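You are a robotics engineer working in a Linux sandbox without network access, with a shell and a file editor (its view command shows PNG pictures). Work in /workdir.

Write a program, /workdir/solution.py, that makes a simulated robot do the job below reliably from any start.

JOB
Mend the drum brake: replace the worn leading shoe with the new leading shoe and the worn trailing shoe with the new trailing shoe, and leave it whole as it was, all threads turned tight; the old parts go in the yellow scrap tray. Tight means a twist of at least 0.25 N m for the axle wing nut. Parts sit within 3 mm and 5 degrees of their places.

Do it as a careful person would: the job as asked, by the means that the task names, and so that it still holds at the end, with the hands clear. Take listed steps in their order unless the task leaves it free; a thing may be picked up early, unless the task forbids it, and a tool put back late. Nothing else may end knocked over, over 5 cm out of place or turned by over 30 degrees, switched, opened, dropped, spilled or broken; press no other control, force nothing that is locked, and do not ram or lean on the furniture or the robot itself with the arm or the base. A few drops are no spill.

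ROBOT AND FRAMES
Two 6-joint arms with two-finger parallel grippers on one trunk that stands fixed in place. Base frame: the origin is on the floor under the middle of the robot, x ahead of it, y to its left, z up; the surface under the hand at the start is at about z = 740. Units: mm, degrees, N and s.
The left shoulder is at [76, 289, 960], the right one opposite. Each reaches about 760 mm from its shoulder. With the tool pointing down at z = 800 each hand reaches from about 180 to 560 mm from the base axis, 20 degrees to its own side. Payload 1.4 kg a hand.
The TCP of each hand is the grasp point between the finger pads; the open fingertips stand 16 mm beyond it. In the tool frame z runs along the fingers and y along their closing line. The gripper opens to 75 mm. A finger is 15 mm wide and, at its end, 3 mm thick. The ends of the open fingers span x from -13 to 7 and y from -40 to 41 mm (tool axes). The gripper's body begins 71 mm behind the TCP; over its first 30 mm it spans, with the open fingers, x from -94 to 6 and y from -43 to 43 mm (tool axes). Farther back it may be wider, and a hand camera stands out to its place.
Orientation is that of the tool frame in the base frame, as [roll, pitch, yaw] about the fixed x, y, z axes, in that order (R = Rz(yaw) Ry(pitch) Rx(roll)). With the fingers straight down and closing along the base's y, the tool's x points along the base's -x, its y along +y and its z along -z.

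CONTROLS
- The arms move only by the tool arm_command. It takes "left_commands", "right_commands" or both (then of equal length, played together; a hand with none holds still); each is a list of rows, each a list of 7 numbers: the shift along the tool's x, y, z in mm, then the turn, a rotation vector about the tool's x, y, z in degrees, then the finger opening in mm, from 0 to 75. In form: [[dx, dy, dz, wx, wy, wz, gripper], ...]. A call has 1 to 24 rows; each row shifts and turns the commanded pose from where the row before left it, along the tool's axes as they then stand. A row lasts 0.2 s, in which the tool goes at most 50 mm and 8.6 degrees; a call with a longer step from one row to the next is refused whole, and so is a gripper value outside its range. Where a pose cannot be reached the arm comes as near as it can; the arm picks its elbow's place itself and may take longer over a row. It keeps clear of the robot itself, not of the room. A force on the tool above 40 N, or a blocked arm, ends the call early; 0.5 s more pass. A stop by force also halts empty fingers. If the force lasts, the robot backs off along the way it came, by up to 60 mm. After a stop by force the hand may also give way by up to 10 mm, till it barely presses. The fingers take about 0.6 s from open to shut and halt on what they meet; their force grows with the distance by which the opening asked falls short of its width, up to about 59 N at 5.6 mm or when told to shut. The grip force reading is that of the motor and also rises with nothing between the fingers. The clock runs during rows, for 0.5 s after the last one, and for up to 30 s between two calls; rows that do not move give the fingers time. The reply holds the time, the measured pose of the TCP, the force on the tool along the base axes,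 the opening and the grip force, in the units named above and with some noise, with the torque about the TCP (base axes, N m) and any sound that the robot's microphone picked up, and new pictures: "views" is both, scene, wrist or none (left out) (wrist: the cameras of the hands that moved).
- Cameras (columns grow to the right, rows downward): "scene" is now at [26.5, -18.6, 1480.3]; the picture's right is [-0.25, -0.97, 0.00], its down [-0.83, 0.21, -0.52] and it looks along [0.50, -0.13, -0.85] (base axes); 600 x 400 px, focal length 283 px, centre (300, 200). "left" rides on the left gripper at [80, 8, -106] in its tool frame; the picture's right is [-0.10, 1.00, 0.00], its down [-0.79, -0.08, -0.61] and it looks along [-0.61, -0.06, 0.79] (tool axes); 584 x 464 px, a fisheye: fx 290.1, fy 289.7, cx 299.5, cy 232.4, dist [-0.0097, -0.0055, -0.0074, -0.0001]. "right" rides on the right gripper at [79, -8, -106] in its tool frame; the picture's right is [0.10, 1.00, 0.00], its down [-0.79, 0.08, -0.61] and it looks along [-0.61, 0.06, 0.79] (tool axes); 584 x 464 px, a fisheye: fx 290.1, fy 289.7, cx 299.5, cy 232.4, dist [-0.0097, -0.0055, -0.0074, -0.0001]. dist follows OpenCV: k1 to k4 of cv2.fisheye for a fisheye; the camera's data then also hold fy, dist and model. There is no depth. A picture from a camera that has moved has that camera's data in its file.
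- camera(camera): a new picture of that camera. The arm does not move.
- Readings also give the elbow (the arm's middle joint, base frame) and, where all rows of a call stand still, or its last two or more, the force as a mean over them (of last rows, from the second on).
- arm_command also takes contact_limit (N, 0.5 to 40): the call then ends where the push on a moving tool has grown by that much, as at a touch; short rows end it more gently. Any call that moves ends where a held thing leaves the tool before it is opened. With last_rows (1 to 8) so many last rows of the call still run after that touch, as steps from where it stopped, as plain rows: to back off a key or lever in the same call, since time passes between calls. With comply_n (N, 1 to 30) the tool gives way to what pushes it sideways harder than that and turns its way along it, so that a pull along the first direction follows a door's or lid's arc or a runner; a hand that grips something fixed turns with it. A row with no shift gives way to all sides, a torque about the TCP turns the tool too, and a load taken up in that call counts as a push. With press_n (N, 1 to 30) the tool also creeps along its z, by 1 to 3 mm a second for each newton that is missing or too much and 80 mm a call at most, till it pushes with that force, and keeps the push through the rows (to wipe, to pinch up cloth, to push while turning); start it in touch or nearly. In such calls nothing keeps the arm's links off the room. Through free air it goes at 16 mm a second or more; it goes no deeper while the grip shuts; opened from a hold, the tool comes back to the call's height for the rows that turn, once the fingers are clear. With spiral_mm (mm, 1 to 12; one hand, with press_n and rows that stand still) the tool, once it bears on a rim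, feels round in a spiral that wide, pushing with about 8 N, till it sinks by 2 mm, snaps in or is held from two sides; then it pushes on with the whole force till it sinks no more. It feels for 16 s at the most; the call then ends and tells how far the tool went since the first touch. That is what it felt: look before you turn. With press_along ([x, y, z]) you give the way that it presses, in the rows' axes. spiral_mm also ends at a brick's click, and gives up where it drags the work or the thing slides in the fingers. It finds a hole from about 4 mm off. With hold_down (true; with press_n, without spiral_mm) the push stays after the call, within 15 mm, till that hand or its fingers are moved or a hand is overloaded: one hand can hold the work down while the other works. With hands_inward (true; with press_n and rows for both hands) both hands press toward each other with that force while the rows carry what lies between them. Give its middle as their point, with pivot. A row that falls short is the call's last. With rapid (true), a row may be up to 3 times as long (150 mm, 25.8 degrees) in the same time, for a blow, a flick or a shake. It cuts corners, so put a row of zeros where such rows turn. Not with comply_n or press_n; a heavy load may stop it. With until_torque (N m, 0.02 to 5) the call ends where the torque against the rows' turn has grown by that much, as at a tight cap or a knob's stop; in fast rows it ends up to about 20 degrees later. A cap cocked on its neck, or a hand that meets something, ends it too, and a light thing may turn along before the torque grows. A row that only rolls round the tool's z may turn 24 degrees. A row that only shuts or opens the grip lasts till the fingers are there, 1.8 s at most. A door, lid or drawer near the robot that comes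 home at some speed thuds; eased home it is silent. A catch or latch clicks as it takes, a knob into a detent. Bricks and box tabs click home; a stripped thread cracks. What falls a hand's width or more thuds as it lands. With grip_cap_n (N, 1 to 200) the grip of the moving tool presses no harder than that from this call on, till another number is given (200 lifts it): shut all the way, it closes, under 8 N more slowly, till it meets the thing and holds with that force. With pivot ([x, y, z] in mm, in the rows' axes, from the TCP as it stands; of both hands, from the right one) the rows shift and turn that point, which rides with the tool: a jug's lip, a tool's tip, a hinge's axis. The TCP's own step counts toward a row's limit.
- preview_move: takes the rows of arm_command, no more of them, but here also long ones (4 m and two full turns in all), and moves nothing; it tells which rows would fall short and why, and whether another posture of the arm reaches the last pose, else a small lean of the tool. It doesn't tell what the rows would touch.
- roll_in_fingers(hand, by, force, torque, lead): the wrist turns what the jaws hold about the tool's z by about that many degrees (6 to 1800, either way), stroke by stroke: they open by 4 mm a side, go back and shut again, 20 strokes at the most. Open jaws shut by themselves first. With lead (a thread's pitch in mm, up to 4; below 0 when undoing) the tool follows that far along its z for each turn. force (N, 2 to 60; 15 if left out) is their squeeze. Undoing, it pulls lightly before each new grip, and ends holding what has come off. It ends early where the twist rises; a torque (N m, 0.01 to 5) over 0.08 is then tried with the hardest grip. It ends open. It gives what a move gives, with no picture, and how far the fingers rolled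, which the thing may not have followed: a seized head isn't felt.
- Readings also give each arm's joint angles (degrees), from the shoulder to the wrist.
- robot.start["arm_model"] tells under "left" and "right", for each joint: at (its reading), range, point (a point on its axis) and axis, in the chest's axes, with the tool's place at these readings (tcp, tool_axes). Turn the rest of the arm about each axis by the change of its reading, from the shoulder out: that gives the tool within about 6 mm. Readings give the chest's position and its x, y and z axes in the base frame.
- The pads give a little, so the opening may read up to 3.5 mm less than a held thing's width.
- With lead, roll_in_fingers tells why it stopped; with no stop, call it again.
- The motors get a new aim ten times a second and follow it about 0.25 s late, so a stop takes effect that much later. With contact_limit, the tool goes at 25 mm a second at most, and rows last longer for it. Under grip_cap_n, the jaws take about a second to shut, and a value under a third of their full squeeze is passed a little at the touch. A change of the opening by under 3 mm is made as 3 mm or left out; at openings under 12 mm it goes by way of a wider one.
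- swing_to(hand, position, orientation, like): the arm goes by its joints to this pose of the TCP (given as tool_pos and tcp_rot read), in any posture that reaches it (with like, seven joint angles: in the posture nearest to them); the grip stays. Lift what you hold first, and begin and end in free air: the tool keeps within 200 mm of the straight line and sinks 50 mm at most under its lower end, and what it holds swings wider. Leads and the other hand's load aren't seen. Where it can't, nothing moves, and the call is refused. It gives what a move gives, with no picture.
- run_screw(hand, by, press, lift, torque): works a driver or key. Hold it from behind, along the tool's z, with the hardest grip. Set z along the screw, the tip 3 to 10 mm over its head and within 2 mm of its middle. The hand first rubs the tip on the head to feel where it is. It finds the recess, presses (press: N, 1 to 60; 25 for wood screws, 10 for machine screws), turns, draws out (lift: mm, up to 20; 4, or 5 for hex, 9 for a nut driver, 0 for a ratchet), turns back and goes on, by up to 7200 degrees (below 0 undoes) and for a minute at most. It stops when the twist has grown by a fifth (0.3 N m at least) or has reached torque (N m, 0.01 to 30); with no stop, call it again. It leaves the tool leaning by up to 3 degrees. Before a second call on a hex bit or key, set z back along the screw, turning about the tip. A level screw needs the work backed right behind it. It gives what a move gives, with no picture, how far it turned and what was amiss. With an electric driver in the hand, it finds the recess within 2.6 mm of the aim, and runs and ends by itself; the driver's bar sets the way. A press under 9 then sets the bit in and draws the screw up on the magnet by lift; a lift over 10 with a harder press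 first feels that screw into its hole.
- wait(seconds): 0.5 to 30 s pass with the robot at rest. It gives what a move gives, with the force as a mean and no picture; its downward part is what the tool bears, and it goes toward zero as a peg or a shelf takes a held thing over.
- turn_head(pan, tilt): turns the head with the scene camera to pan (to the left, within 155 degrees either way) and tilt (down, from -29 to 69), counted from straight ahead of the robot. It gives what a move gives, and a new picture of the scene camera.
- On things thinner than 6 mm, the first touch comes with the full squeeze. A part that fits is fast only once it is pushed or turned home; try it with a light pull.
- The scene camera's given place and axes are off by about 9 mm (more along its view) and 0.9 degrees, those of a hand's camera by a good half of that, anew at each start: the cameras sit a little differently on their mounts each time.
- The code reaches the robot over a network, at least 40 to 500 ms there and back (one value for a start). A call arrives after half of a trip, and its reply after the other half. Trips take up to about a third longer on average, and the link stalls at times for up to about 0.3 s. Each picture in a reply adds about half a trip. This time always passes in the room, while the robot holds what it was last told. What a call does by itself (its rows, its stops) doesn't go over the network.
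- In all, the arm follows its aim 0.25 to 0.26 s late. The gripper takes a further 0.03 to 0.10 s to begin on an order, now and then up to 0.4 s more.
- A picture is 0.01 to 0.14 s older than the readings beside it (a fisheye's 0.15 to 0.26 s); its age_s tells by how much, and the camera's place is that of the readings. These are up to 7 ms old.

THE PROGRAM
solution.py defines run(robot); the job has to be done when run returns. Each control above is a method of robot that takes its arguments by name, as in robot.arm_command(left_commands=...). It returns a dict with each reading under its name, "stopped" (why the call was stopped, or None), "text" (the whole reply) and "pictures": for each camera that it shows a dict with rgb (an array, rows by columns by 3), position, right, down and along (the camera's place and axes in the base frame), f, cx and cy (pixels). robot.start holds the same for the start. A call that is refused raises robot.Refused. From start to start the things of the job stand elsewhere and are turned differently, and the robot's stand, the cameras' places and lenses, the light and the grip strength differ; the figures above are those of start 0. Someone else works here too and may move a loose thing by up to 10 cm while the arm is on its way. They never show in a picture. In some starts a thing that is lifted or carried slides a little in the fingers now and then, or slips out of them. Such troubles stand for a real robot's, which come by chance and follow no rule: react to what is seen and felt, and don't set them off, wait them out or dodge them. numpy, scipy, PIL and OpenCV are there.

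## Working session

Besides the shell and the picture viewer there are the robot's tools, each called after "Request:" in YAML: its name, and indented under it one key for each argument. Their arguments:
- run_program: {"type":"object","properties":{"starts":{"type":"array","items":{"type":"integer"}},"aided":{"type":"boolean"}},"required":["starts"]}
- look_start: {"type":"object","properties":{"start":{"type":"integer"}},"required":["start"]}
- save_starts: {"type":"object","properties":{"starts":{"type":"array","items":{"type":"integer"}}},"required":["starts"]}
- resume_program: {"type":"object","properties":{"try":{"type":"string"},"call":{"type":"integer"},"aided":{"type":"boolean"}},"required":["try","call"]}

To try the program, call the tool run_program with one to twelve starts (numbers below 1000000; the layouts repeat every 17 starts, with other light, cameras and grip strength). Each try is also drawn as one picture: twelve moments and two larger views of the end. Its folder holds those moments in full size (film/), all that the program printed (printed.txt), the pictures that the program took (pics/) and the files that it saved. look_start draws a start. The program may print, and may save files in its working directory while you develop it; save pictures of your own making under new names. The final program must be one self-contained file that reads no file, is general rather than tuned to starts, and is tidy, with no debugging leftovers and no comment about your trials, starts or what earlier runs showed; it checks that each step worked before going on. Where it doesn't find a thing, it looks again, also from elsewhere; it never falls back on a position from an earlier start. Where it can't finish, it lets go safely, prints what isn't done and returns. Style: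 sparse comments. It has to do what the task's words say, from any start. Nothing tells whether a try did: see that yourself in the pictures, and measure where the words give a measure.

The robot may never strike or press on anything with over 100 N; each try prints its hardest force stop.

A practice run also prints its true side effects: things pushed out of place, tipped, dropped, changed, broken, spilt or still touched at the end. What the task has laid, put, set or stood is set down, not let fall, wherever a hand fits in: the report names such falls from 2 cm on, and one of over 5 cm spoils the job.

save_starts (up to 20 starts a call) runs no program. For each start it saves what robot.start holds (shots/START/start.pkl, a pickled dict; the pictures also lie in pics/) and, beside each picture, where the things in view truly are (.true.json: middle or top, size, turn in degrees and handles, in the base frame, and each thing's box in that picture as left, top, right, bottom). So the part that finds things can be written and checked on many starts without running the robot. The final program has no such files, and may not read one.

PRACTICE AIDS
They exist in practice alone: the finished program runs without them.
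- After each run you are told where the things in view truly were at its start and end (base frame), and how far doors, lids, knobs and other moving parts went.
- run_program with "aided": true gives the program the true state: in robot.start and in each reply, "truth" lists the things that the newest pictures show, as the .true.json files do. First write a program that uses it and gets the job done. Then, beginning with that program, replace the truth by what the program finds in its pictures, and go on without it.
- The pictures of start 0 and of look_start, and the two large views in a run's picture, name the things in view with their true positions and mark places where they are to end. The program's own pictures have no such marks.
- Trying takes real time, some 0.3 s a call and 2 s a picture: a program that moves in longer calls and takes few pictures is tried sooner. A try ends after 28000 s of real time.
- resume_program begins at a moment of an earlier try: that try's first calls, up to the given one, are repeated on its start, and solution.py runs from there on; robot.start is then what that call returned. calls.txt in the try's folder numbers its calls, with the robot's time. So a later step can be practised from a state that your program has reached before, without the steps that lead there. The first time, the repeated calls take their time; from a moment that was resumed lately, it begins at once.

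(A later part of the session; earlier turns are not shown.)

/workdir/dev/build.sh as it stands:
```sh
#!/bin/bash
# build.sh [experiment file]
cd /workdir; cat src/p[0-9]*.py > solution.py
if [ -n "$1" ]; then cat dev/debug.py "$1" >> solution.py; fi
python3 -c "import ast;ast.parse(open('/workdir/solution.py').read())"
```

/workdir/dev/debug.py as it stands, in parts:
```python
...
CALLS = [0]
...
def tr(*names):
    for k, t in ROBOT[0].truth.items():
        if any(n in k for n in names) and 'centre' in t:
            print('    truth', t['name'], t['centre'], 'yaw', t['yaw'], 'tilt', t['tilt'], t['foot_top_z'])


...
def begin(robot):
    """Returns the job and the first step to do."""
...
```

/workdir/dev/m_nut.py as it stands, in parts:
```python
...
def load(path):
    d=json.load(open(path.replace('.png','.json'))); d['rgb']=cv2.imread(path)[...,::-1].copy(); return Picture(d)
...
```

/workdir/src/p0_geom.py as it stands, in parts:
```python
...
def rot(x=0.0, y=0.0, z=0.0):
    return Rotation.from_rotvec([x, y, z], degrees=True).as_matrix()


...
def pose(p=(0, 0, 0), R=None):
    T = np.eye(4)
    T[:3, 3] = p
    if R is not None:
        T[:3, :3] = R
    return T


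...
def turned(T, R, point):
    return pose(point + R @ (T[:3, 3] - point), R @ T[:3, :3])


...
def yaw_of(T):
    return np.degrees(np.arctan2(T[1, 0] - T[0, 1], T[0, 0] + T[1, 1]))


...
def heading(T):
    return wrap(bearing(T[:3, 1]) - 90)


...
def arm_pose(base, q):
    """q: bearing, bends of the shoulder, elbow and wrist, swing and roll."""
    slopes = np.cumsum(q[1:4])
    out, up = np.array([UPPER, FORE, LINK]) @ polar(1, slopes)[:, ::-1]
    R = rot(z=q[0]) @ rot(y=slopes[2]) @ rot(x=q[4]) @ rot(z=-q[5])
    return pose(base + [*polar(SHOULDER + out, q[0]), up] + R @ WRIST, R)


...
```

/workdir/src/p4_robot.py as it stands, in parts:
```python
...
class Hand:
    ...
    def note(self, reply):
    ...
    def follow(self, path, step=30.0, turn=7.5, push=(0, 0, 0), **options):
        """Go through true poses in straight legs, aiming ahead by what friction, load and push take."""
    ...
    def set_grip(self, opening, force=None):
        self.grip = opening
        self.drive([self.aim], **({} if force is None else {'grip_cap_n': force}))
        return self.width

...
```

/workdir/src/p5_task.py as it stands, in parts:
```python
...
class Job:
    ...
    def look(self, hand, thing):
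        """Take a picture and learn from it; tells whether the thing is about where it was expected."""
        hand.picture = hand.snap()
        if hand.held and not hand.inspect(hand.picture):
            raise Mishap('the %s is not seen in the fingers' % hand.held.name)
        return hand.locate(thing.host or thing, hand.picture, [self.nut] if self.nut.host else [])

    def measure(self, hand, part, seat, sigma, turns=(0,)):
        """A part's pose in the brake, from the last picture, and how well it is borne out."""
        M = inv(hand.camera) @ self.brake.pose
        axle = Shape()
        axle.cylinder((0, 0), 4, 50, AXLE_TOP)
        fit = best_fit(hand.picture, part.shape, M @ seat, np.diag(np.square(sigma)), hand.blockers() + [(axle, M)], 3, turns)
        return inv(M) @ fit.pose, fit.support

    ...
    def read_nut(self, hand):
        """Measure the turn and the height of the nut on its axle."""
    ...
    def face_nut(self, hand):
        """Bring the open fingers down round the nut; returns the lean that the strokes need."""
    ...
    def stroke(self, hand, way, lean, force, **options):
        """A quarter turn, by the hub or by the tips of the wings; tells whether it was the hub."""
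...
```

```bash
cd /workdir; ls runs/022_start8 | head -30; cat runs/022_start8/printed.txt | cut -c1-210
```

```text
calls.txt
film
film.png
log.pkl
ov001.jpg
ov002.jpg
ov003.jpg
ov004.jpg
ov005.jpg
ov006.jpg
ov007.jpg
ov008.jpg
ov009.jpg
ov010.jpg
ov011.jpg
ov012.jpg
ov013.jpg
ov014.jpg
ov015.jpg
ov016.jpg
ov017.jpg
ov018.jpg
ov019.jpg
ov020.jpg
ov021.jpg
ov022.jpg
ov023.jpg
ov024.jpg
ov025.jpg
ov026.jpg
STEP 0 find the things @0 t 0
    search brake [489.8  79.7 737.2   0.3   0.6  -0.1] 8s @3
    search tray [ 437.1 -161.2  736.1    0.6    2.8  -17.8] 2s @3
    search board [547.7 340.6 747.7   0.3   0.3  -0.7] 3s @3
    cal right 0.93 [  78.    -6.9 -103.6] @6
   1 r see brake sup 0.86 sh 1.00 d [-5.3  7.6  0.4  2.   0.   1.5] at [485.3  74.1  -0. ] [ 0.  -0.   0.6] @6
    cal right 0.89 [  77.8   -7.3 -103.7] @9
   2 r see tray sup 0.93 sh 1.00 d [ -6.8 -10.3   3.8   0.1   0.2   1.4] at [ 429.2 -167.9    0.2] [  0.   0. -17.] @9
    cal left 0.98 [  80.2    7.1 -106. ] @13
   3 l see brake sup 0.93 sh 1.00 d [-17.7  19.5  -4.9   2.5   5.3  -1.4] at [497.6  72.5  -0.1] [ 0.1  0.  -0.8] @13
    cal left 0.98 [  80.2    7.3 -106. ] @16
   4 l see board sup 0.94 sh 0.88 d [ 9.2 -4.3 -0.3 -0.3  0.6 -0.2] at [557.  338.3   0. ] [-0.1  0.1 -0.7] @16
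    search new leading shoe [367.7 372.9 747.2  -7.6  -9.2  85.5] 10s @19
   5 l see new leading shoe sup 0.87 sh 1.00 d [ 0.2 -0.1 -1.1 -1.4 -0.8  0.1] at [367.9 373.1   6.2] [ -8.1 -10.9  85.5] @19
    search new trailing shoe [488.1 298.6 753.3   1.4  -0.9  -0.8] 10s @22
   6 l see new trailing shoe sup 0.93 sh 1.00 d [-0.  -0.   0.1  0.  -0.   0. ] at [488.  298.6  13.4] [ 1.4 -0.9 -0.8] @22
STEP 1 unscrew the nut @22 t 56
    lean 20 @22
   7 l see brake sup 0.94 sh 0.87 d [ 0.8 -0.4 -1.5 -0.  -0.2  0.2] at [497.6  73.2  -0.2] [ 0.1 -0.1 -0.6] @25
   8 l see brake sup 0.91 sh 0.87 d [ 0.1  0.2 -0.1 -0.1 -0.  -0. ] at [497.6  73.2  -0.2] [ 0.1 -0.1 -0.6] @29
   9 l see brake sup 0.91 sh 0.87 d [-0.   0.1  0.   0.   0.   0. ] at [497.6  73.2  -0.2] [ 0.1 -0.1 -0.6] @31
   10 l meas nut sup 0.74 sh 0.95 d [  0.1   0.2   0.3   0.5   0.  -90.2] @31
    nut 0.74 [  0.1   0.2   0.3   0.5   0.  -90.2] @31
    stroke False 19 46.9 [-0.8  0.6  0.2] [0.23, 0.09, 0.0] False @34
    stroke True 90 17.8 [ 3.3 -1.3  2. ] [0.28, 0.14, -0.01] False @38
    stroke False 90 46.9 [-0.8  0.9 -0.9] [0.26, 0.09, -0.06] False @42
   11 l see brake sup 0.90 sh 0.92 d [ 0.9  2.8  0.5  0.7 -0.   0. ] at [498.1  72.8  -0.2] [ 0.1 -0.1 -0.6] @45
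   12 l meas nut sup 0.76 sh 0.96 d [-0.2  0.   0.  -0.1 -0.5  0.2] @45
    nut 0.76 [-0.2  0.   0.  -0.1 -0.5  0.2] @45
    stroke True 90 17.8 [ 0.1 -1.2  0.5] [0.22, 0.17, 0.04] False @48
    stroke False 90 47.2 [-6.1  2.4  0. ] [-0.02, -0.13, -0.04] False @52
    stroke True 90 17.8 [ 0.5 -0.7  0.5] [0.03, 0.01, -0.01] False @56
   13 l see brake sup 0.91 sh 0.94 d [ 0.5  0.4  0.2  0.1 -0.  -0. ] at [498.1  72.8  -0.2] [ 0.1 -0.1 -0.6] @59
   14 l meas nut sup 0.63 sh 0.94 d [ 0.   0.1 -0.  -0.2 -0.2 -5. ] @59
    nut 0.63 [ 0.   0.1 -0.  -0.2 -0.2 -5. ] @59
    stroke False 94 47.2 [ 1.8 -1.7  1.4] [0.36, 0.14, -0.1] False @62
    stroke True 91 18.2 [-0.8 -0.4  0.7] [0.01, -0.01, -0.05] False @66
    stroke False 90 47.2 [-3.4  1.   0. ] [0.17, 0.04, -0.05] False @71
   15 l see brake sup 0.91 sh 0.94 d [ 0.   0.2 -0.  -0.   0.   0.1] at [498.1  72.8  -0.2] [ 0.1 -0.1 -0.6] @74
   16 l meas nut sup 0.81 sh 1.00 d [-0.  -0.   0.   0.2 -0.1 -3.1] @74
    nut 0.81 [-0.  -0.   0.   0.2 -0.1 -3.1] @74
    stroke True 93 18.2 [-2.2  0.4  0.8] [-0.02, -0.06, -0.09] False @77
    stroke False 90 47.2 [-2.6 -0.1 -0.4] [0.03, -0.04, -0.06] False @81
    stroke True 91 18.2 [-1.2 -0.3  0.4] [-0.03, 0.01, -0.05] False @85
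   17 l see brake sup 0.91 sh 0.94 d [-0.  -0.   0.2  0.  -0.1 -0. ] at [498.1  72.8  -0.2] [ 0.1 -0.1 -0.6] @88
   18 l meas nut sup 0.82 sh 1.00 d [ 0.   0.1 -0.   0.2  0.1 -0.3] @88
    nut 0.82 [ 0.   0.1 -0.   0.2  0.1 -0.3] @88
    stroke False 90 47.2 [-0.9 -0.1  1.4] [0.06, -0.01, -0.04] False @92
    stroke True 90 18.2 [-2.4  0.4  1.1] [-0.08, -0.06, -0.05] False @96
    stroke False 90 47.2 [-0.2 -0.2  0.3] [0.08, 0.06, -0.06] False @100
   19 l see brake sup 0.90 sh 0.94 d [ 0.2  0.1 -0.1 -0.   0.   0. ] at [498.1  72.8  -0.2] [ 0.1 -0.1 -0.6] @103
   20 l meas nut sup 0.74 sh 1.00 d [-0.2  0.1 -0.  -0.1 -0.6 -0.5] @103
    nut 0.74 [-0.2  0.1 -0.  -0.1 -0.6 -0.5] @103
    stroke True 91 18.2 [-0.7  0.   1.2] [-0.06, 0.01, -0.03] False @106
    stroke False 90 47.2 [-2.1  0.3  0.2] [0.05, -0.04, -0.08] False @110
    stroke True 90 18.2 [-2.   1.6  0.2] [0.05, 0.02, -0.06] False @114
   21 l see brake sup 0.92 sh 0.91 d [-0.5 -0.2 -0.2  0.   0.  -0.1] at [498.1  72.8  -0.2] [ 0.1 -0.1 -0.6] @117
   22 l meas nut sup 0.79 sh 1.00 d [ 0.   0.1 -0.3  0.   0.3 -2.9] @117
    nut 0.79 [ 0.   0.1 -0.3  0.   0.3 -2.9] @117
    stroke False 92 47.2 [-0.1 -1.2 -0.2] [0.41, 0.16, 0.0] False @121
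    stroke True 90 18.2 [-1.2  1.  -0.5] [-0.05, 0.03, -0.04] False @125
    stroke False 90 47.2 [-1.6  0.   0.2] [-0.25, -0.08, -0.06] False @130
   23 l see brake sup 0.91 sh 0.93 d [ 0.1  0.1  0.1  0.1 -0.   0.1] at [498.1  72.8  -0.2] [ 0.1 -0.1 -0.6] @133
   24 l meas nut sup 0.82 sh 1.00 d [ 0.1 -0.1  0.4  0.1  0.2 -1.4] @133
    nut 0.82 [ 0.1 -0.1  0.4  0.1  0.2 -1.4] @133
    stroke True 92 18.2 [-1.2  0.8  1. ] [0.03, 0.01, -0.06] False @136
    pull 0.32 @137
    stroke False 90 47.2 [-0.7 -0.7  1.5] [-0.02, -0.09, -0.05] False @142
    stroke True 90 18.2 [-2.5  0.3  0.3] [0.02, 0.0, -0.08] False @148
    pull 0.45 @149
   25 l see brake sup 0.91 sh 0.96 d [-0.2 -0.2  0.   0.   0.1  0. ] at [498.1  72.8  -0.2] [ 0.1 -0.1 -0.6] @153
   26 l meas nut sup 0.76 sh 1.00 d [ 0.1 -0.  -0.  -0.3  0.3 -0.7] @153
    nut 0.76 [ 0.1 -0.  -0.  -0.3  0.3 -0.7] @153
    stroke False 91 47.2 [-2.2  0.1 -0.3] [-0.02, 0.0, -0.02] False @156
    stroke True 90 18.2 [-1.2  0.  -0.3] [-0.02, 0.0, -0.03] False @160
    pull 7.3 @161
   27 l held nut sup 0.76 sh 0.82 d [ 0.7 -0.  -0.1 -1.4  0.1 -2.7] at [498.9  73.5 119.3] [-1.3 -0.3 15.6] @164
    width 18.2 @164
STEP 2 lay the nut aside @164 t 362
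   28 l held nut sup 0.72 sh 0.84 d [ 0.4 -0.1 -0.1 -0.9  0.4  0.6] at [340.8 206.1  22. ] [ -0.5   0.6 -21.5] @168
   29 l see nut sup 0.84 sh 1.00 d [-2.2 12.5 -5.9 -0.5 -0.1 -1.3] at [339.3 205.1  -1.1] [ -0.7  -0.1 -23.5] @174
STEP 3 take off the drum @174 t 379
    lean 20 @174
   30 l see brake sup 0.97 sh 0.90 d [-4.  -8.1  3.5 -0.6  0.5 -0.2] at [497.5  67.6  -0.1] [ 0.1 -0.1 -0.7] @177
   31 l see brake sup 0.91 sh 0.94 d [-0.1 -0.9 -0.2 -0.1 -0.   0.1] at [497.5  67.6  -0.1] [ 0.  -0.1 -0.7] @185
   32 l held drum sup 0.95 sh 0.89 d [ 0.5 -0.   0.1  0.2  0.1  0.3] at [494.2  70.  119.6] [ 0.6  0.9 -0.4] @192
    width 53.5 @192
   33 l held drum sup 0.96 sh 0.89 d [ 0.2 -0.1 -0.  -0.1 -0.1 -0.2] at [315.7  78.2  22.8] [  0.2   0.4 -15. ] @196
   34 l see drum sup 0.99 sh 0.98 d [-2.6 12.  -2.   0.  -0.  -0.4] at [314.6  76.4  -0.6] [ -0.1  -0.  -15.3] @202
STEP 4 take out the spring @202 t 426
    lean 20 @202
   35 l see brake sup 0.84 sh 0.92 d [1.3 1.3 1.8 0.2 0.  0.1] at [497.7  65.1  -0.1] [ 0.  -0.1 -0.7] @205
   36 l see brake sup 0.82 sh 0.96 d [-0.6 -2.9 -0.1 -0.1 -0.2 -0.2] at [497.8  64.8  -0.1] [-0.1 -0.  -0.6] @212
   37 l held spring sup 0.76 sh 0.95 d [-0.9 -0.2  0.4 -0.8  0.8 -1.3] at [495.8  65.1  66.6] [-0.6  1.2 -1.9] @221
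    width 44.9 @221
   38 l held spring sup 0.97 sh 0.95 d [ 0.5 -0.  -0.4  0.5 -0.3  1.1] at [232.7 -64.   26.3] [  7.    8.9 -65.5] @225
   39 l see spring sup 0.98 sh 1.00 d [-7.3 14.1  2.  -0.5  0.8 -0.9] at [232.9 -63.8   7. ] [  6.4  10.6 -67.5] @231
STEP 5 scrap the worn leading shoe @231 t 475
    lean 20 @232
   40 r see brake sup 0.82 sh 0.96 d [-0.3  0.1 -0.3 -0.1  0.2  0.2] at [496.1  62.5  -0.2] [-0.1 -0.  -0.5] @235
   41 r see brake sup 0.80 sh 0.96 d [-0.3  0.2  0.3  0.1  0.1 -0.1] at [496.1  62.5  -0.2] [-0.1 -0.  -0.6] @240
   42 r held worn leading shoe sup 0.82 sh 0.76 d [ 1.6 -0.7 -0.2  0.4 -0.2 -1.7] at [498.   62.7  75.4] [ 0.6 -0.5 -2.2] @248
    width 7.3 @248
   43 r held worn leading shoe sup 0.87 sh 0.76 d [ 0.4  0.3 -0.4 -0.  -0.  -0.1] at [ 429.7 -194.3  161.1] [ -0.2  -0.  -17.9] @251
   44 r see tray sup 0.85 sh 0.60 d [ 3.3  0.6 -3.  -0.4 -0.5  0. ] at [ 433.4 -179.1    0.2] [ -0.   -0.  -17.6] @251
   45 r held worn leading shoe sup 0.86 sh 0.76 d [ 0.2  0.1 -0.2 -0.1 -0.1  0.1] at [ 430.6 -192.6   84.4] [  0.2  -0.2 -17.7] @254
   46 r see tray sup 0.78 sh 0.83 d [-1.8  1.4  2.  -0.  -0.1 -0. ] at [ 433.6 -178.7    0.2] [ -0.   -0.  -17.7] @254
   47 r see worn leading shoe sup 0.85 sh 0.91 d [-0.4 -0.9 -4.  -0.3 -0.  -0.2] at [ 428.8 -192.4   10.4] [ -0.3   0.1 -17.8] @261
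STEP 6 fit the new leading shoe @261 t 526
    lean 20 @262
   48 l see new leading shoe sup 0.89 sh 1.00 d [-1.4  2.3 -2.2 -1.   0.6  0. ] at [369.4 366.1   6.5] [ -8.9 -11.1  85.5] @265
   49 l see new leading shoe sup 0.91 sh 0.92 d [-1.9 -2.7 -1.4 -0.3  0.3 -0.1] at [369.8 365.4   6.3] [ -9.8 -11.2  85.5] @272
   50 l held new leading shoe sup 0.90 sh 0.76 d [ 0.9 -1.3 -0.1  0.2 -0.1 -0.6] at [370.  367.4  25.5] [ -9.3 -11.1  85.1] @280
    width 7.3 @280
   51 l held new leading shoe sup 0.94 sh 0.75 d [-0.   0.   0.2  0.  -0.3 -0.1] at [500.8  66.7 171.1] [-0.4 -1.1  1.8] @283
   52 l see brake sup 0.88 sh 0.83 d [-2.6 -1.   1.2 -0.4 -0.   0. ] at [496.4  62.2  -0.2] [-0.1  0.  -0.6] @283
   53 l held new leading shoe sup 0.87 sh 0.76 d [ 0.5 -0.2 -0.3 -0.  -0.1 -0.2] at [496.6  62.1  76.7] [0.  0.1 1.2] @291
   54 l see brake sup 0.89 sh 0.94 d [-0.9 -0.9 -0.6  0.1 -0.2  0.1] at [496.3  62.2  -0.2] [-0.1  0.  -0.6] @291
   55 l held new leading shoe sup 0.87 sh 0.75 d [-0.1  0.1  0.1  0.1 -0.1  0.2] at [495.7  61.7  67.6] [-0.2  0.1  1.4] @295
   56 l see brake sup 0.88 sh 0.94 d [ 0.1 -0.3  0.   0.  -0.1 -0. ] at [496.3  62.2  -0.2] [-0.1  0.  -0.6] @295
    touch -7.05 @300
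    home 0.77 @301
   57 l see brake sup 0.88 sh 0.96 d [ 1.1  1.6  0.2 -0.3 -0.  -0.1] at [496.3  62.2  -0.2] [-0.1  0.  -0.6] @307
   58 l meas new leading shoe sup 0.93 sh 0.85 d [ 0.6 -0.1 -0.2  0.1 -0.1 -0.3] @307
    seated [ 0.6 -0.1 -0.2  0.1 -0.1 -0.3] 0.93 @307
STEP 7 scrap the worn trailing shoe @307 t 602
    lean 26 @308
   59 r see brake sup 0.84 sh 0.89 d [ 0.1 -1.1  0.8 -0.2  0.5 -0. ] at [496.3  62.2  -0.2] [-0.1  0.  -0.7] @311
   60 r see brake sup 0.80 sh 0.95 d [ 0.5 -0.8  0.3  0.1 -0.  -0.2] at [496.3  62.1  -0.2] [-0.1  0.  -0.7] @314
   61 r held worn trailing shoe sup 0.75 sh 0.79 d [ 0.7  0.6  0.3 -0.1 -0.8 -0.9] at [495.8  61.9  71.3] [-0.3 -0.6 -1.5] @321
    width 7.6 @321
   62 r held worn trailing shoe sup 0.79 sh 0.79 d [ 0.1  0.1  0.1 -0.1  0.   0.1] at [ 437.7 -166.5  162.5] [ -0.4   0.2 -17.9] @324
   63 r see tray sup 0.89 sh 0.63 d [ 2.1  0.3  1.1  0.2  0.  -0.4] at [ 434.3 -179.     0.4] [ -0.   -0.  -17.9] @324
   64 r held worn trailing shoe sup 0.79 sh 0.79 d [ 0.2  0.  -0.1  0.  -0.2  0. ] at [ 439.1 -165.8   85.1] [  0.1  -0.2 -17.9] @327
   65 r see tray sup 0.90 sh 0.68 d [ 0.6  0.8 -1.6  0.1  0.6  0.1] at [ 434.3 -179.1    0.4] [  0.    0.  -17.9] @327
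   66 r see worn trailing shoe sup 0.80 sh 0.93 d [-0.4 -1.4 -3.3  0.  -1.  -0.1] at [ 438.  -166.7   10.9] [ -0.1  -1.  -18. ] @334
STEP 8 fit the new trailing shoe @334 t 650
    lean 20 @335
   67 l see new trailing shoe sup 0.94 sh 1.00 d [ 0.2 -2.1  0.4 -0.6  0.5  0.4] at [489.7 291.   14.1] [ 0.8 -0.6 -1. ] @338
   68 l see new trailing shoe sup 0.86 sh 0.88 d [ 0.2 -1.1  0.5  0.   0.5 -0. ] at [489.5 290.9  14.4] [ 0.6 -0.4 -1.1] @347
   69 l held new trailing shoe sup 0.86 sh 0.74 d [-0.8  0.3 -0.  -0.8  0.3 -1.3] at [487.4 291.5  31.9] [-0.1  0.  -2.4] @357
    width 7.3 @357
   70 l held new trailing shoe sup 0.91 sh 0.74 d [ 0.  -0.2 -0.1 -0.3  0.  -0.1] at [496.8  69.9 167.5] [-0.6 -0.  -3.5] @360
   71 l see brake sup 0.92 sh 0.74 d [-0.4  3.1 -1.4  0.5  0.  -0.3] at [496.4  62.7  -0.2] [-0.1  0.  -0.9] @360
   72 l held new trailing shoe sup 0.91 sh 0.74 d [-0.3  0.2  0.3  0.   0.  -0.1] at [496.6  65.9  78.2] [ 0.1 -0.  -3. ] @367
   73 l see brake sup 0.92 sh 0.87 d [-0.6 -1.5 -0.3 -0.2 -0.2  0. ] at [496.4  62.6  -0.2] [-0.2  0.  -0.9] @367
   74 l held new trailing shoe sup 0.92 sh 0.74 d [-0.  -0.   0.1 -0.1 -0.   0. ] at [495.4  64.5  67.7] [-0.3  0.3 -2.8] @374
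   75 l see brake sup 0.89 sh 0.89 d [ 0.5  0.7  0.  -0.   0.   0. ] at [496.4  62.6  -0.2] [-0.2  0.  -0.9] @374
    touch -8.65 @380
    home 0.18 @381
   76 l see brake sup 0.89 sh 0.96 d [ 0.   0.8 -0.1  0.3 -0.1  0.1] at [496.4  62.6  -0.2] [-0.2  0.  -0.9] @387
   77 l meas new trailing shoe sup 0.96 sh 0.89 d [-0.1 -0.1  0.3 -0.2 -0.2 -0.1] @387
    seated [-0.1 -0.1  0.3 -0.2 -0.2 -0.1] 0.96 @387
STEP 9 refit the spring @387 t 733
    lean 20 @387
   78 l see spring sup 0.98 sh 1.00 d [-3.   1.6  1.9  0.1  0.1 -0.1] at [234.5 -62.3   8.3] [  6.3  10.6 -67.9] @390
   79 l see spring sup 0.96 sh 1.00 d [ 0.7 -0.8 -0.1  0.2  0.1 -0.2] at [234.4 -62.5   8.3] [  6.3  10.6 -68. ] @399
   80 l held spring sup 0.87 sh 0.92 d [ 0.7 -0.3 -0.5 -0.2 -0.4 -0.1] at [230.3 -57.6  21.8] [  6.5  11.2 -68.2] @411
    width 64.4 @411
   81 l held spring sup 0.62 sh 0.90 d [-1.3 -0.   0.7 -0.4  1.1 -0.8] at [495.2  71.8 164.9] [-0.6  1.1 -2.3] @414
   82 l see brake sup 0.87 sh 1.00 d [ 0.7  0.5 -1.1 -0.2  0.2  0.1] at [496.5  62.5  -0.2] [-0.2  0.  -1. ] @414
   83 l held spring sup 0.64 sh 0.89 d [-0.1 -0.1 -0.  -0.   0.7 -0.2] at [496.7  64.1  70.3] [-0.4  0.6 -1.2] @420
   84 l see brake sup 0.83 sh 0.92 d [-1.1 -2.8 -0.2 -0.1 -0.1 -0.2] at [496.5  62.4  -0.3] [-0.2  0.1 -1. ] @420
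   85 l held spring sup 0.61 sh 0.89 d [-0.3  0.1  0.3  0.2  0.1  0.1] at [496.2  62.3  61.3] [-0.1  0.2 -0.9] @429
   86 l see brake sup 0.80 sh 0.89 d [ 0.2  0.5  0.1 -0.1  0.   0.1] at [496.5  62.4  -0.3] [-0.2  0.  -1. ] @429
    touch -1.69 @433
    spiral -1.72 @434
    spiral -1.62 @435
   87 l held spring sup 0.64 sh 0.89 d [-0.3  0.1 -0.2 -0.2 -0.9  0.8] at [496.   62.8  58.1] [-0.4 -0.5  0.1] @440
   88 l see brake sup 0.76 sh 0.88 d [ 0.2  0.4  0.4 -0.1 -0.2  0. ] at [496.5  62.4  -0.3] [-0.2  0.  -1. ] @440
    touch 2.03 @449
    spiral 1.91 @450
    spiral 2.32 @451
   89 l held spring sup 0.65 sh 0.90 d [ 0.3 -0.2  0.   0.7  0.6 -0.7] at [497.   62.5  59.1] [ 0.6  0.9 -1.7] @454
   90 l see brake sup 0.76 sh 0.88 d [-0.3 -0.9  0.2 -0.1 -0.1 -0.1] at [496.5  62.4  -0.3] [-0.2  0.  -1. ] @454
    touch 2.42 @457
    spiral 2.18 @458
    spiral 2.41 @459
   91 l held spring sup 0.61 sh 0.89 d [ 0.  -0.   0.1 -0.5  0.5 -0.1] at [497.   62.7  59.6] [-0.6  0.7 -1. ] @463
   92 l see brake sup 0.74 sh 0.88 d [-0.  -0.3  0.4 -0.  -0.1 -0.1] at [496.5  62.4  -0.3] [-0.2  0.  -1. ] @463
    touch -2.31 @467
    home 3.94 @468
   93 l see brake sup 0.81 sh 0.97 d [-0.5  0.2 -0.   0.1  0.  -0. ] at [496.5  62.4  -0.3] [-0.2  0.  -1. ] @473
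   94 l meas spring sup 0.87 sh 0.91 d [-0.  -0.1  0.1 -0.3  0.1  0.5] @473
    seated [-0.  -0.1 49.7 -0.3  0.1  0.5] 0.87 @473
STEP 10 refit the drum @473 t 889
    lean 20 @473
   95 l see drum sup 1.00 sh 1.00 d [-0.5  3.  -0.3  0.2  0.2  0.1] at [312.6  74.8  -0.9] [ -0.4   0.2 -15.5] @476
   96 l see drum sup 0.99 sh 1.00 d [ 0.1 -1.2 -0.3  0.1 -0.2  0. ] at [312.5  74.7  -0.9] [ -0.5   0.2 -15.5] @483
   97 l held drum sup 0.97 sh 0.88 d [ 0.5  0.3 -0.4 -0.  -0.   0.2] at [310.   77.4  17.9] [ -0.2   0.8 -15.2] @490
    width 53.5 @490
   98 l held drum sup 0.90 sh 0.88 d [-0.1  0.1  0.1  0.  -0.1  0. ] at [496.2  68.5 135.7] [-0.   0.3 -1. ] @493
   99 l see brake sup 0.92 sh 0.39 d [ 2.1  0.1  1.4  0.  -0.4  0.3] at [496.5  62.2  -0.3] [-0.3  0.1 -0.9] @493
   100 l held drum sup 0.90 sh 0.88 d [-0.1  0.  -0.   0.   0.1  0. ] at [497.3  65.4 120.5] [-0.4  0.2 -0.6] @500
   101 l see brake sup 0.91 sh 0.38 d [-0.1  0.3  0.1  0.  -0.1 -0. ] at [496.5  62.2  -0.3] [-0.3  0.1 -0.9] @500
   102 l held drum sup 0.93 sh 0.88 d [-0.  -0.  -0.1 -0.   0.  -0.1] at [497.3  62.9 108.8] [-0.3 -0.1 -1. ] @505
   103 l see brake sup 0.94 sh 0.35 d [-0.6 -1.8 -0.4 -0.1 -0.  -0.1] at [496.5  62.2  -0.3] [-0.3  0.1 -0.9] @505
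    touch -6.78 @510
    home 5.81 @512
STEP 11 put on the nut @515 t 958
    lean 20 @515
   104 l see nut sup 0.72 sh 1.00 d [-1.4  2.2 -2.1 -0.2  0.3 -0.2] at [340.7 205.5  -1.7] [ -0.7   0.1 -23.9] @518
   105 l see nut sup 0.70 sh 1.00 d [ 1.4  0.  -0.3 -0.1  0.2  0. ] at [340.9 205.4  -1.8] [ -0.7   0.1 -23.8] @525
   106 l held nut sup 0.80 sh 0.83 d [-0.2 -0.1  0.1 -1.8 -0.5  1.3] at [340.3 206.7  17.3] [ -2.8  -0.2 -22.5] @532
    width 17.8 @532
   107 l held nut sup 0.73 sh 0.82 d [ 0.2 -0.5 -0.1  0.1  0.2 -1.1] at [502.7  67.6 157.7] [ -0.2  -0.7 -29.7] @535
   108 l see brake sup 0.96 sh 0.88 d [-0.8 -0.2  0.6 -0.4  0.3  0. ] at [496.5  62.1  -0.3] [-0.3  0.1 -0.9] @535
   109 l held nut sup 0.72 sh 0.82 d [ 0.3  0.  -0.2 -0.5 -0.3  0.9] at [497.6  64.4 129.8] [ -0.8   0.  -27.6] @542
   110 l see brake sup 0.97 sh 0.92 d [-0.3 -0.5 -0.   0.   0.   0. ] at [496.5  62.1  -0.3] [-0.3  0.1 -0.9] @542
   111 l held nut sup 0.62 sh 0.81 d [-0.3  1.  -0.2  3.3 -2.4 -1.3] at [497.4  64.2 119.8] [  2.3  -3.2 -29.7] @550
   112 l see brake sup 0.95 sh 0.88 d [ 0.1 -0.2 -0.  -0.   0.  -0. ] at [496.5  62.1  -0.3] [-0.3  0.1 -0.9] @550
    touch -4.46 @558
    home 1.59 @559
STEP 12 tighten the nut @562 t 1029
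    lean 20 @562
   113 l see brake sup 0.97 sh 0.90 d [ 0.1 -0.3  0.2 -0.1 -0.1 -0. ] at [496.5  62.1  -0.3] [-0.3  0.1 -0.9] @565
   114 l see brake sup 0.96 sh 0.86 d [-0.5  0.1 -0.2 -0.   0.   0. ] at [496.5  62.1  -0.3] [-0.3  0.1 -0.9] @572
   115 l see brake sup 0.96 sh 0.86 d [-0.  0. -0. -0.  0.  0.] at [496.5  62.1  -0.3] [-0.3  0.1 -0.9] @574
   116 l meas nut sup 0.76 sh 1.00 d [ 0.  -0.3  0.3  0.1 -0.  -0.7] @574
    nut 0.76 [ 0.  -0.3  0.3  0.1 -0.  -0.7] @574
    stroke True -45 18.2 [ 3.2 -1.7 -0.3] [0.03, 0.02, 0.04] False @577
    stroke False -90 47.2 [-0.6  0.8 -0.5] [0.05, -0.09, 0.03] False @584
    stroke True -90 18.2 [-0.8  0.2 -0.7] [0.07, -0.04, 0.05] False @588
   117 l see brake sup 0.79 sh 0.93 d [ 0.1 -1.5  0.2 -0.5  0.1  0.1] at [496.6  62.1  -0.3] [-0.3  0.1 -0.9] @591
   118 l meas nut sup 0.78 sh 1.00 d [ 0.   0.1  0.1 -0.3  0.2  3.8] @591
    nut 0.78 [ 0.   0.1  0.1 -0.3  0.2  3.8] @591
    stroke False -93 47.2 [-1.1  0.   0.7] [0.03, -0.01, 0.05] False @594
    stroke True -90 18.2 [-0.7  0.7  0. ] [-0.04, 0.05, 0.06] False @598
    stroke False -90 47.5 [ 0.6 -0.5  1.1] [0.02, -0.03, 0.04] False @602
   119 l see brake sup 0.79 sh 0.91 d [-0.2  0.8 -0.   0.   0.1  0.1] at [496.6  62.1  -0.3] [-0.3  0.1 -0.9] @605
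   120 l meas nut sup 0.83 sh 1.00 d [ 0.2 -0.1  0.   0.3  0.2  3.1] @605
    nut 0.83 [ 0.2 -0.1  0.   0.3  0.2  3.1] @605
    stroke True -93 18.2 [0.1 0.2 0.9] [-0.03, 0.04, 0.03] False @608
    stroke False -90 47.2 [-5.8  1.3 -1.2] [-0.05, 0.04, 0.09] False @612
    stroke True -90 18.2 [-0.4 -0.1 -0.5] [0.01, 0.04, 0.0] False @616
   121 l see brake sup 0.81 sh 0.92 d [ 0.3  0.4  0.1  0.1 -0.   0.1] at [496.6  62.1  -0.3] [-0.3  0.1 -0.9] @619
   122 l meas nut sup 0.84 sh 1.00 d [-0.  -0.2  0.   0.1 -0.2  2.3] @619
    nut 0.84 [-0.  -0.2  0.   0.1 -0.2  2.3] @619
    stroke False -92 47.2 [-0.6 -0.5  0.5] [0.04, -0.01, 0.06] False @623
    stroke True -90 18.2 [-0.7  0.1  0.7] [-0.03, -0.02, 0.04] False @627
    stroke False -90 47.2 [-0.9  0.3  0.9] [0.03, -0.03, 0.02] False @632
   123 l see brake sup 0.81 sh 0.91 d [ 0.2 -0.3  0.1 -0.  -0.1  0. ] at [496.6  62.1  -0.3] [-0.3  0.1 -0.9] @635
   124 l meas nut sup 0.81 sh 1.00 d [-0.2  0.1 -0.  -0.2 -0.2  3.3] @635
    nut 0.81 [-0.2  0.1 -0.  -0.2 -0.2  3.3] @635
    stroke True -93 18.2 [-0.4  0.2 -0.1] [0.03, -0.01, 0.04] False @638
    stroke False -90 47.2 [ 0.3 -0.4 -0.1] [-0.03, -0.03, 0.02] False @642
    stroke True -89 18.2 [ 1.2 -0.7  1.2] [0.0, 0.02, 0.03] False @647
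   125 l see brake sup 0.76 sh 0.92 d [-0.1  0.3  0.  -0.   0.1  0.1] at [496.6  62.1  -0.3] [-0.3  0.1 -0.9] @650
   126 l meas nut sup 0.80 sh 1.00 d [ 0.   0.1  0.1 -0.1  0.1  4.4] @650
    nut 0.8 [ 0.   0.1  0.1 -0.1  0.1  4.4] @650
    stroke False -95 47.2 [ 0.3 -0.5  0.8] [0.03, 0.0, 0.04] False @653
    stroke True -90 18.2 [-0.6 -0.5  0.3] [0.03, -0.06, 0.06] False @657
    stroke False -90 47.2 [-0.3 -0.6 -0.2] [-0.02, -0.03, 0.02] False @661
   127 l see brake sup 0.79 sh 0.90 d [ 0.   0.2 -0.2  0.  -0.  -0. ] at [496.6  62.1  -0.3] [-0.3  0.1 -0.9] @664
   128 l meas nut sup 0.83 sh 0.97 d [ 0.2 -0.  -0.1  0.2  0.3  4. ] @664
    nut 0.83 [ 0.2 -0.  -0.1  0.2  0.3  4. ] @664
    stroke True -94 18.2 [-2.2  0.4  0.4] [0.05, -0.05, 0.03] False @669
    stroke False -90 47.2 [-2.   0.2 -0.4] [0.08, 0.03, 0.05] False @673
    stroke True -90 18.2 [-2.6  0.1  0.3] [0.0, -0.07, 0.04] False @677
   129 l see brake sup 0.78 sh 0.92 d [ 0.1 -0.2 -0.  -0.1 -0.   0. ] at [496.6  62.1  -0.3] [-0.3  0.1 -0.9] @680
   130 l meas nut sup 0.76 sh 0.95 d [-0.  -0.1 -0.   0.3 -0.2  2.3] @680
    nut 0.76 [-0.  -0.1 -0.   0.3 -0.2  2.3] @680
    stroke False -93 47.2 [ 0.8 -1.5  0.6] [-0.03, 0.21, 0.01] False @684
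    stroke True -90 18.2 [-1.6  1.1  0. ] [0.01, -0.05, 0.02] False @688
    truth brake back plate [485.0, 77.0, 798.0] yaw -90.0 tilt 0 [740.0, 856.0]
    truth new leading shoe [485.0, 50.0, 785.0] yaw -89.0 tilt 0 [776.0, 794.0]
    truth new trailing shoe [484.0, 103.0, 785.0] yaw 90.0 tilt 180 [776.0, 794.0]
    truth brake drum [485.0, 77.0, 807.0] yaw -90.0 tilt 0 [777.0, 837.0]
    truth axle wing nut [485.0, 77.0, 850.0] yaw 110.0 tilt 0 [838.0, 862.0]
    truth yellow scrap tray [435.0, -164.0, 757.0] yaw -107.0 tilt 0 [740.0, 775.0]
    truth brake parts board [545.0, 342.0, 749.0] yaw -90.0 tilt 0 [740.0, 759.0]
    truth drum brake leaflet [825.0, 62.0, 873.0] yaw -92.0 tilt 0 [740.0, 1005.0]
    truth worn leading shoe [418.0, -202.0, 753.0] yaw -107.0 tilt 0 [744.0, 762.0]
    truth worn trailing shoe [442.0, -127.0, 753.0] yaw 73.0 tilt 180 [744.0, 762.0]
    truth red horseshoe spring [489.0, 76.0, 785.0] yaw -89.0 tilt 0 [780.0, 791.0]
```

```bash
cd /workdir; cat runs/022_start3/printed.txt | cut -c1-330 | tail -30; ls runs/022_start8/*.png runs/022_start8/film | head -30
```

```text
   30 r see nut sup 0.63 sh 1.00 d [-0.1  0.2 -0.1 -0.3 -0.  -0. ] at [165.1 -81.4   0. ] [-0.  -0.  89.5] @173
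STEP 3 take off the drum @173 t 401
    lean 20 @173
   31 r see brake sup 0.90 sh 0.82 d [ 0.2 -0.9 -0.2  0.5  0.5 -0.2] at [505.5 -82.3  -0.2] [ 0.  -0.1 -1.1] @176
  !! call 177 arm_command {'right hand out of reach, approached as far as the arm can': 'row 2 (row 2: joint 4 at its end (1 is at the shoulder); short by 6.0 mm and 0.0 degrees)'}
  !! call 178 arm_command {'right hand out of reach, approached as far as the arm can': 'row 1 (row 1: joint 4 at its end (1 is at the shoulder); short by 36.0 mm and 2.0 degrees)'}
  !! call 179 arm_command {'right hand out of reach, approached as far as the arm can': 'row 1 (row 1: joint 4 at its end (1 is at the shoulder); short by 33.0 mm and 1.0 degrees)'}
  !! call 180 arm_command {'right hand out of reach, approached as far as the arm can': 'row 1 (row 1: joint 4 at its end (1 is at the shoulder); short by 32.0 mm and 1.0 degrees)'}
  !! call 181 arm_command {'right hand out of reach, approached as far as the arm can': 'row 1 (row 1: joint 4 at its end (1 is at the shoulder); short by 35.0 mm and 1.0 degrees)'}
  !! call 182 arm_command {'right hand out of reach, approached as far as the arm can': 'row 1 (row 1: joint 4 at its end (1 is at the shoulder); short by 35.0 mm and 1.0 degrees)'}
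  !! call 183 arm_command {'right hand out of reach, approached as far as the arm can': 'row 1 (row 1: joint 4 at its end (1 is at the shoulder); short by 36.0 mm and 1.0 degrees)'}
   32 r see brake sup 0.91 sh 0.49 d [ 2.9  2.8  3.9  0.  -0.   0.1] at [505.6 -82.3  -0.3] [ 0.  -0.1 -1.1] @185
  !! call 186 arm_command {'right hand out of reach, approached as far as the arm can': 'row 1 (row 1: joint 4 at its end (1 is at the shoulder); short by 35.0 mm and 1.0 degrees)'}
FAILED 3 take off the drum Mishap('the grip on the drum is wrong') @198
    truth brake back plate [506.0, -80.0, 798.0] yaw -91.0 tilt 0 [740.0, 856.0]
    truth new leading shoe [477.0, 144.0, 758.0] yaw -91.0 tilt 0 [749.0, 767.0]
    truth new trailing shoe [478.0, 227.0, 758.0] yaw 89.0 tilt 180 [749.0, 767.0]
    truth brake drum [506.0, -80.0, 807.0] yaw -91.0 tilt 0 [777.0, 837.0]
    truth axle wing nut [200.0, -105.0, 748.0] yaw -108.0 tilt 126 [734.0, 763.0]
    truth yellow scrap tray [436.0, -314.0, 757.0] yaw -104.0 tilt 0 [740.0, 775.0]
    truth brake parts board [549.0, 240.0, 749.0] yaw -91.0 tilt 0 [740.0, 759.0]
    truth drum brake leaflet [827.0, -51.0, 873.0] yaw -91.0 tilt 0 [740.0, 1005.0]
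    truth brake back plate [506.0, -80.0, 798.0] yaw -91.0 tilt 0 [740.0, 856.0]
    truth new leading shoe [477.0, 144.0, 758.0] yaw -91.0 tilt 0 [749.0, 767.0]
    truth new trailing shoe [478.0, 227.0, 758.0] yaw 89.0 tilt 180 [749.0, 767.0]
    truth brake drum [506.0, -80.0, 807.0] yaw -91.0 tilt 0 [777.0, 837.0]
    truth axle wing nut [200.0, -105.0, 748.0] yaw -108.0 tilt 126 [734.0, 763.0]
    truth yellow scrap tray [436.0, -314.0, 757.0] yaw -104.0 tilt 0 [740.0, 775.0]
    truth brake parts board [549.0, 240.0, 749.0] yaw -91.0 tilt 0 [740.0, 759.0]
    truth drum brake leaflet [827.0, -51.0, 873.0] yaw -91.0 tilt 0 [740.0, 1005.0]
runs/022_start8/film.png

runs/022_start8/film:
00_0s.png
01_54s.png
02_98s.png
03_158s.png
04_220s.png
05_318s.png
06_444s.png
07_611s.png
08_795s.png
09_978s.png
10_1145s.png
11_1308s.png
```

View /workdir/runs/022_start8/film.png

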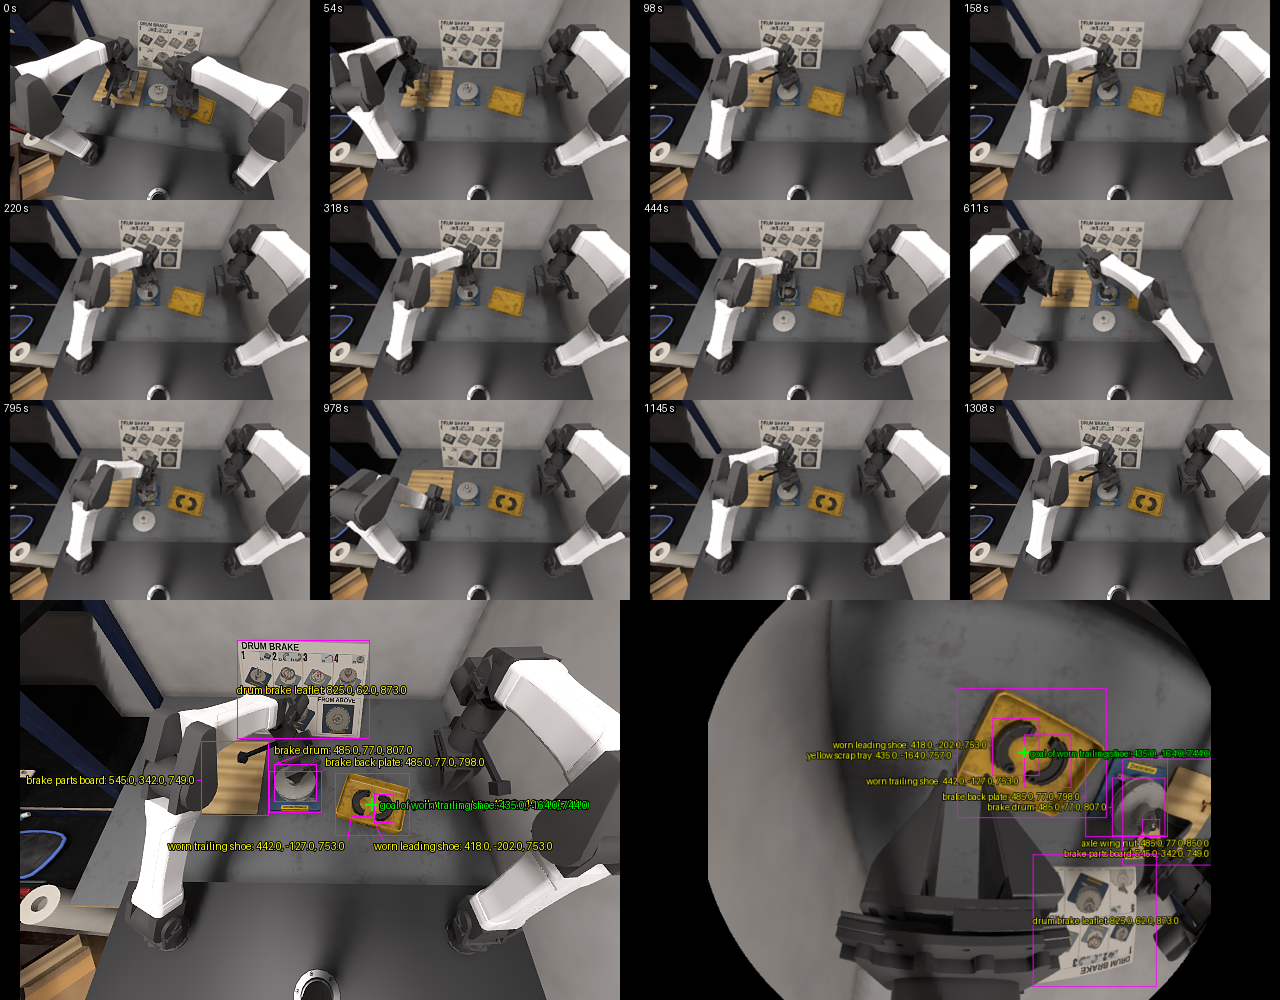

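```bash
cd /workdir; grep -n "!!\|STEP\|lean" runs/022_start3/printed.txt | cut -c1-330 | head -30; python3 - <<'E'
import pickle
f=open('/workdir/runs/022_start8/log.pkl','rb')
L=[]
while True:
    try: L.append(pickle.load(f))
    except EOFError: break
print(L[33][3]['text'])
print(list(L[33][3].keys()))
for i in range(30,44): print(L[i][0],L[i][1],{k:(len(v) if isinstance(v,list) else v) for k,v in L[i][2].items()},L[i][3].get('t'))
E
```

```text
1:STEP 0 find the things @0 t 0
17:STEP 1 unscrew the nut @22 t 57
18:    lean 20 @23
78:STEP 2 lay the nut aside @159 t 373
79:  !! call 161 arm_command {'right hand out of reach, approached as far as the arm can': "row 5 (row 5: the arm would meet the robot's body; short by 14.0 mm and 0.0 degrees)"}
81:  !! call 167 arm_command {'heard': 'thud'}
85:STEP 3 take off the drum @173 t 401
86:    lean 20 @173
88:  !! call 177 arm_command {'right hand out of reach, approached as far as the arm can': 'row 2 (row 2: joint 4 at its end (1 is at the shoulder); short by 6.0 mm and 0.0 degrees)'}
89:  !! call 178 arm_command {'right hand out of reach, approached as far as the arm can': 'row 1 (row 1: joint 4 at its end (1 is at the shoulder); short by 36.0 mm and 2.0 degrees)'}
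90:  !! call 179 arm_command {'right hand out of reach, approached as far as the arm can': 'row 1 (row 1: joint 4 at its end (1 is at the shoulder); short by 33.0 mm and 1.0 degrees)'}
91:  !! call 180 arm_command {'right hand out of reach, approached as far as the arm can': 'row 1 (row 1: joint 4 at its end (1 is at the shoulder); short by 32.0 mm and 1.0 degrees)'}
92:  !! call 181 arm_command {'right hand out of reach, approached as far as the arm can': 'row 1 (row 1: joint 4 at its end (1 is at the shoulder); short by 35.0 mm and 1.0 degrees)'}
93:  !! call 182 arm_command {'right hand out of reach, approached as far as the arm can': 'row 1 (row 1: joint 4 at its end (1 is at the shoulder); short by 35.0 mm and 1.0 degrees)'}
94:  !! call 183 arm_command {'right hand out of reach, approached as far as the arm can': 'row 1 (row 1: joint 4 at its end (1 is at the shoulder); short by 36.0 mm and 1.0 degrees)'}
96:  !! call 186 arm_command {'right hand out of reach, approached as far as the arm can': 'row 1 (row 1: joint 4 at its end (1 is at the shoulder); short by 35.0 mm and 1.0 degrees)'}
t: 82.5
left_tool_pos: [485.6, 86.0, 852.1]
left_tcp_rot: [176.4, 15.3, -163.7]
left_force: [-0.8, 0.6, 0.2]
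left_moment: [0.23, 0.09, 0.0]
left_gripper_width: 46.9
left_grip_force: 36.5
left_joint angles: [27.7, 49.8, 0.0, 61.6, 60.0, 103.3, 43.6]
left_elbow: [256.1, 196.8, 1131.0]
right_tool_pos: [338.6, -288.5, 1001.3]
right_tcp_rot: [178.4, 1.5, -179.2]
right_force: [0.5, 0.1, -0.1]
right_moment: [0.03, -0.01, 0.03]
right_gripper_width: 74.9
right_grip_force: 0.1
right_joint angles: [1.4, 9.9, 0.0, 88.7, 79.9, 88.4, 0.6]
right_elbow: [124.9, -297.9, 1220.0]
left joints allow a turn about the tool's z of: [170.0, -70.0]
chest position: [-0.0, 0.0, 960.1]
chest axes: [[1.0, 0.0, 0.0], [0.0, 1.0, 0.0], [0.0, 0.0, 1.0]]
head pan, tilt: [0.0, 60.0]
['stopped', 'text', 't', 'left_tool_pos', 'left_tcp_rot', 'left_force', 'left_moment', 'left_gripper_width', 'left_grip_force', 'left_joint angles', 'left_elbow', 'right_tool_pos', 'right_tcp_rot', 'right_force', 'right_moment', 'right_gripper_width', 'right_grip_force', 'right_joint angles', 'right_elbow', "left joints allow a turn about the tool's z of", 'chest position', 'chest axes', 'head pan, tilt', 'truth']
31 camera {'camera': 'left'} None
32 arm_command {'left_commands': 5, 'rapid': True} 79.2
33 arm_command {'left_commands': 1, 'grip_cap_n': 40} 80.5
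34 arm_command {'left_commands': 7} 82.5
35 arm_command {'left_commands': 1} 83.5
36 arm_command {'left_commands': 10, 'rapid': True} 86.2
37 arm_command {'left_commands': 1, 'grip_cap_n': 40} 88.3
38 arm_command {'left_commands': 17} 92.3
39 arm_command {'left_commands': 1} 93.6
40 arm_command {'left_commands': 10, 'rapid': True} 96.2
41 arm_command {'left_commands': 1, 'grip_cap_n': 40} 97.5
42 arm_command {'left_commands': 17} 101.6
43 arm_command {'left_commands': 1} 102.6
44 wait {'seconds': 0.5} 103.6
```

```bash
cd /workdir; ls runs/022_start8/st*; tail -3 runs/022_start8/calls.txt; grep -n "stroke" runs/022_start3/printed.txt | head -5
cat > dev/t1.py <<'E'


def run(robot):
    job, first = begin(robot)
    hand = job.near
    lean = job.face_nut(hand)
    for count in range(8):
        by_hub, stopped = job.stroke(hand, -1, lean, 40, turn=2, until_torque=0.15)
        print(hand.reply['stopped'], job.nut.seat[2, 3], yaw_of(job.nut.pose))
        if stopped:
            break
        hand.set_grip(70)
        job.read_nut(hand)
    tr('nut', 'back plate')
    h0 = heading(hand.pose)
    P = hand.pose
    for k in range(0, 14):
        hand.follow([turned(P, rot(z=-0.7 * k), job.nut.pose[:3, 3])])
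        hand.note(job.robot.wait(seconds=0.5))
        print(k, 'cmd %.1f' % (-0.7 * k), 'turn %.2f' % (heading(hand.pose) - h0), 'lag %.2f' % (heading(arm_pose(hand.base, hand.aim)) - heading(hand.reading)), hand.force, hand.reply[hand.side + '_moment'], hand.width, '@%d' % CALLS[0])
        if k % 3 == 1:
            job.look(hand, job.brake)
            T, s = job.measure(hand, job.nut, job.nut.seat, [0.4, 0.4, 2, 1, 1, 20], range(-12, 12, 3))
            print('   nut yaw', yaw_of(T), s)
            tr('nut', 'back plate')
        if hand.reply[hand.side + '_moment'][2] > 0.9:
            break
    hand.set_grip(70)
    job.read_nut(hand)
    tr('nut', 'back plate')
E
ls runs/022_start8/st13* | sed 's#^#/workdir/#' > dev/resume.txt; cat dev/resume.txt; dev/build.sh dev/t1.py
```

```text
runs/022_start8/st01_22.pkl
runs/022_start8/st02_164.pkl
runs/022_start8/st03_174.pkl
runs/022_start8/st04_202.pkl
runs/022_start8/st05_231.pkl
runs/022_start8/st06_261.pkl
runs/022_start8/st07_307.pkl
runs/022_start8/st08_334.pkl
runs/022_start8/st09_387.pkl
runs/022_start8/st10_473.pkl
runs/022_start8/st11_515.pkl
runs/022_start8/st12_562.pkl
runs/022_start8/st13_689.pkl
687 1303.1 s arm_command
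688 1306.9 s arm_command
689 1308.1 s arm_command
24:    stroke False 73 47.0 [-0.1  0.6 -0.6] [-0.11, -0.1, 0.01] False @34
25:    stroke True 90 17.9 [-2.9 -1.3  0.3] [-0.08, -0.19, -0.09] False @38
26:    stroke False 90 47.0 [-0.9  0.  -0.1] [-0.08, -0.17, -0.04] False @42
30:    stroke True 90 17.9 [-1.  -0.7  0.1] [0.0, 0.02, -0.05] False @48
31:    stroke False 90 47.0 [0.2 1.3 0.8] [-0.11, -0.11, -0.07] False @52
/workdir/runs/022_start8/st13_689.pkl
```

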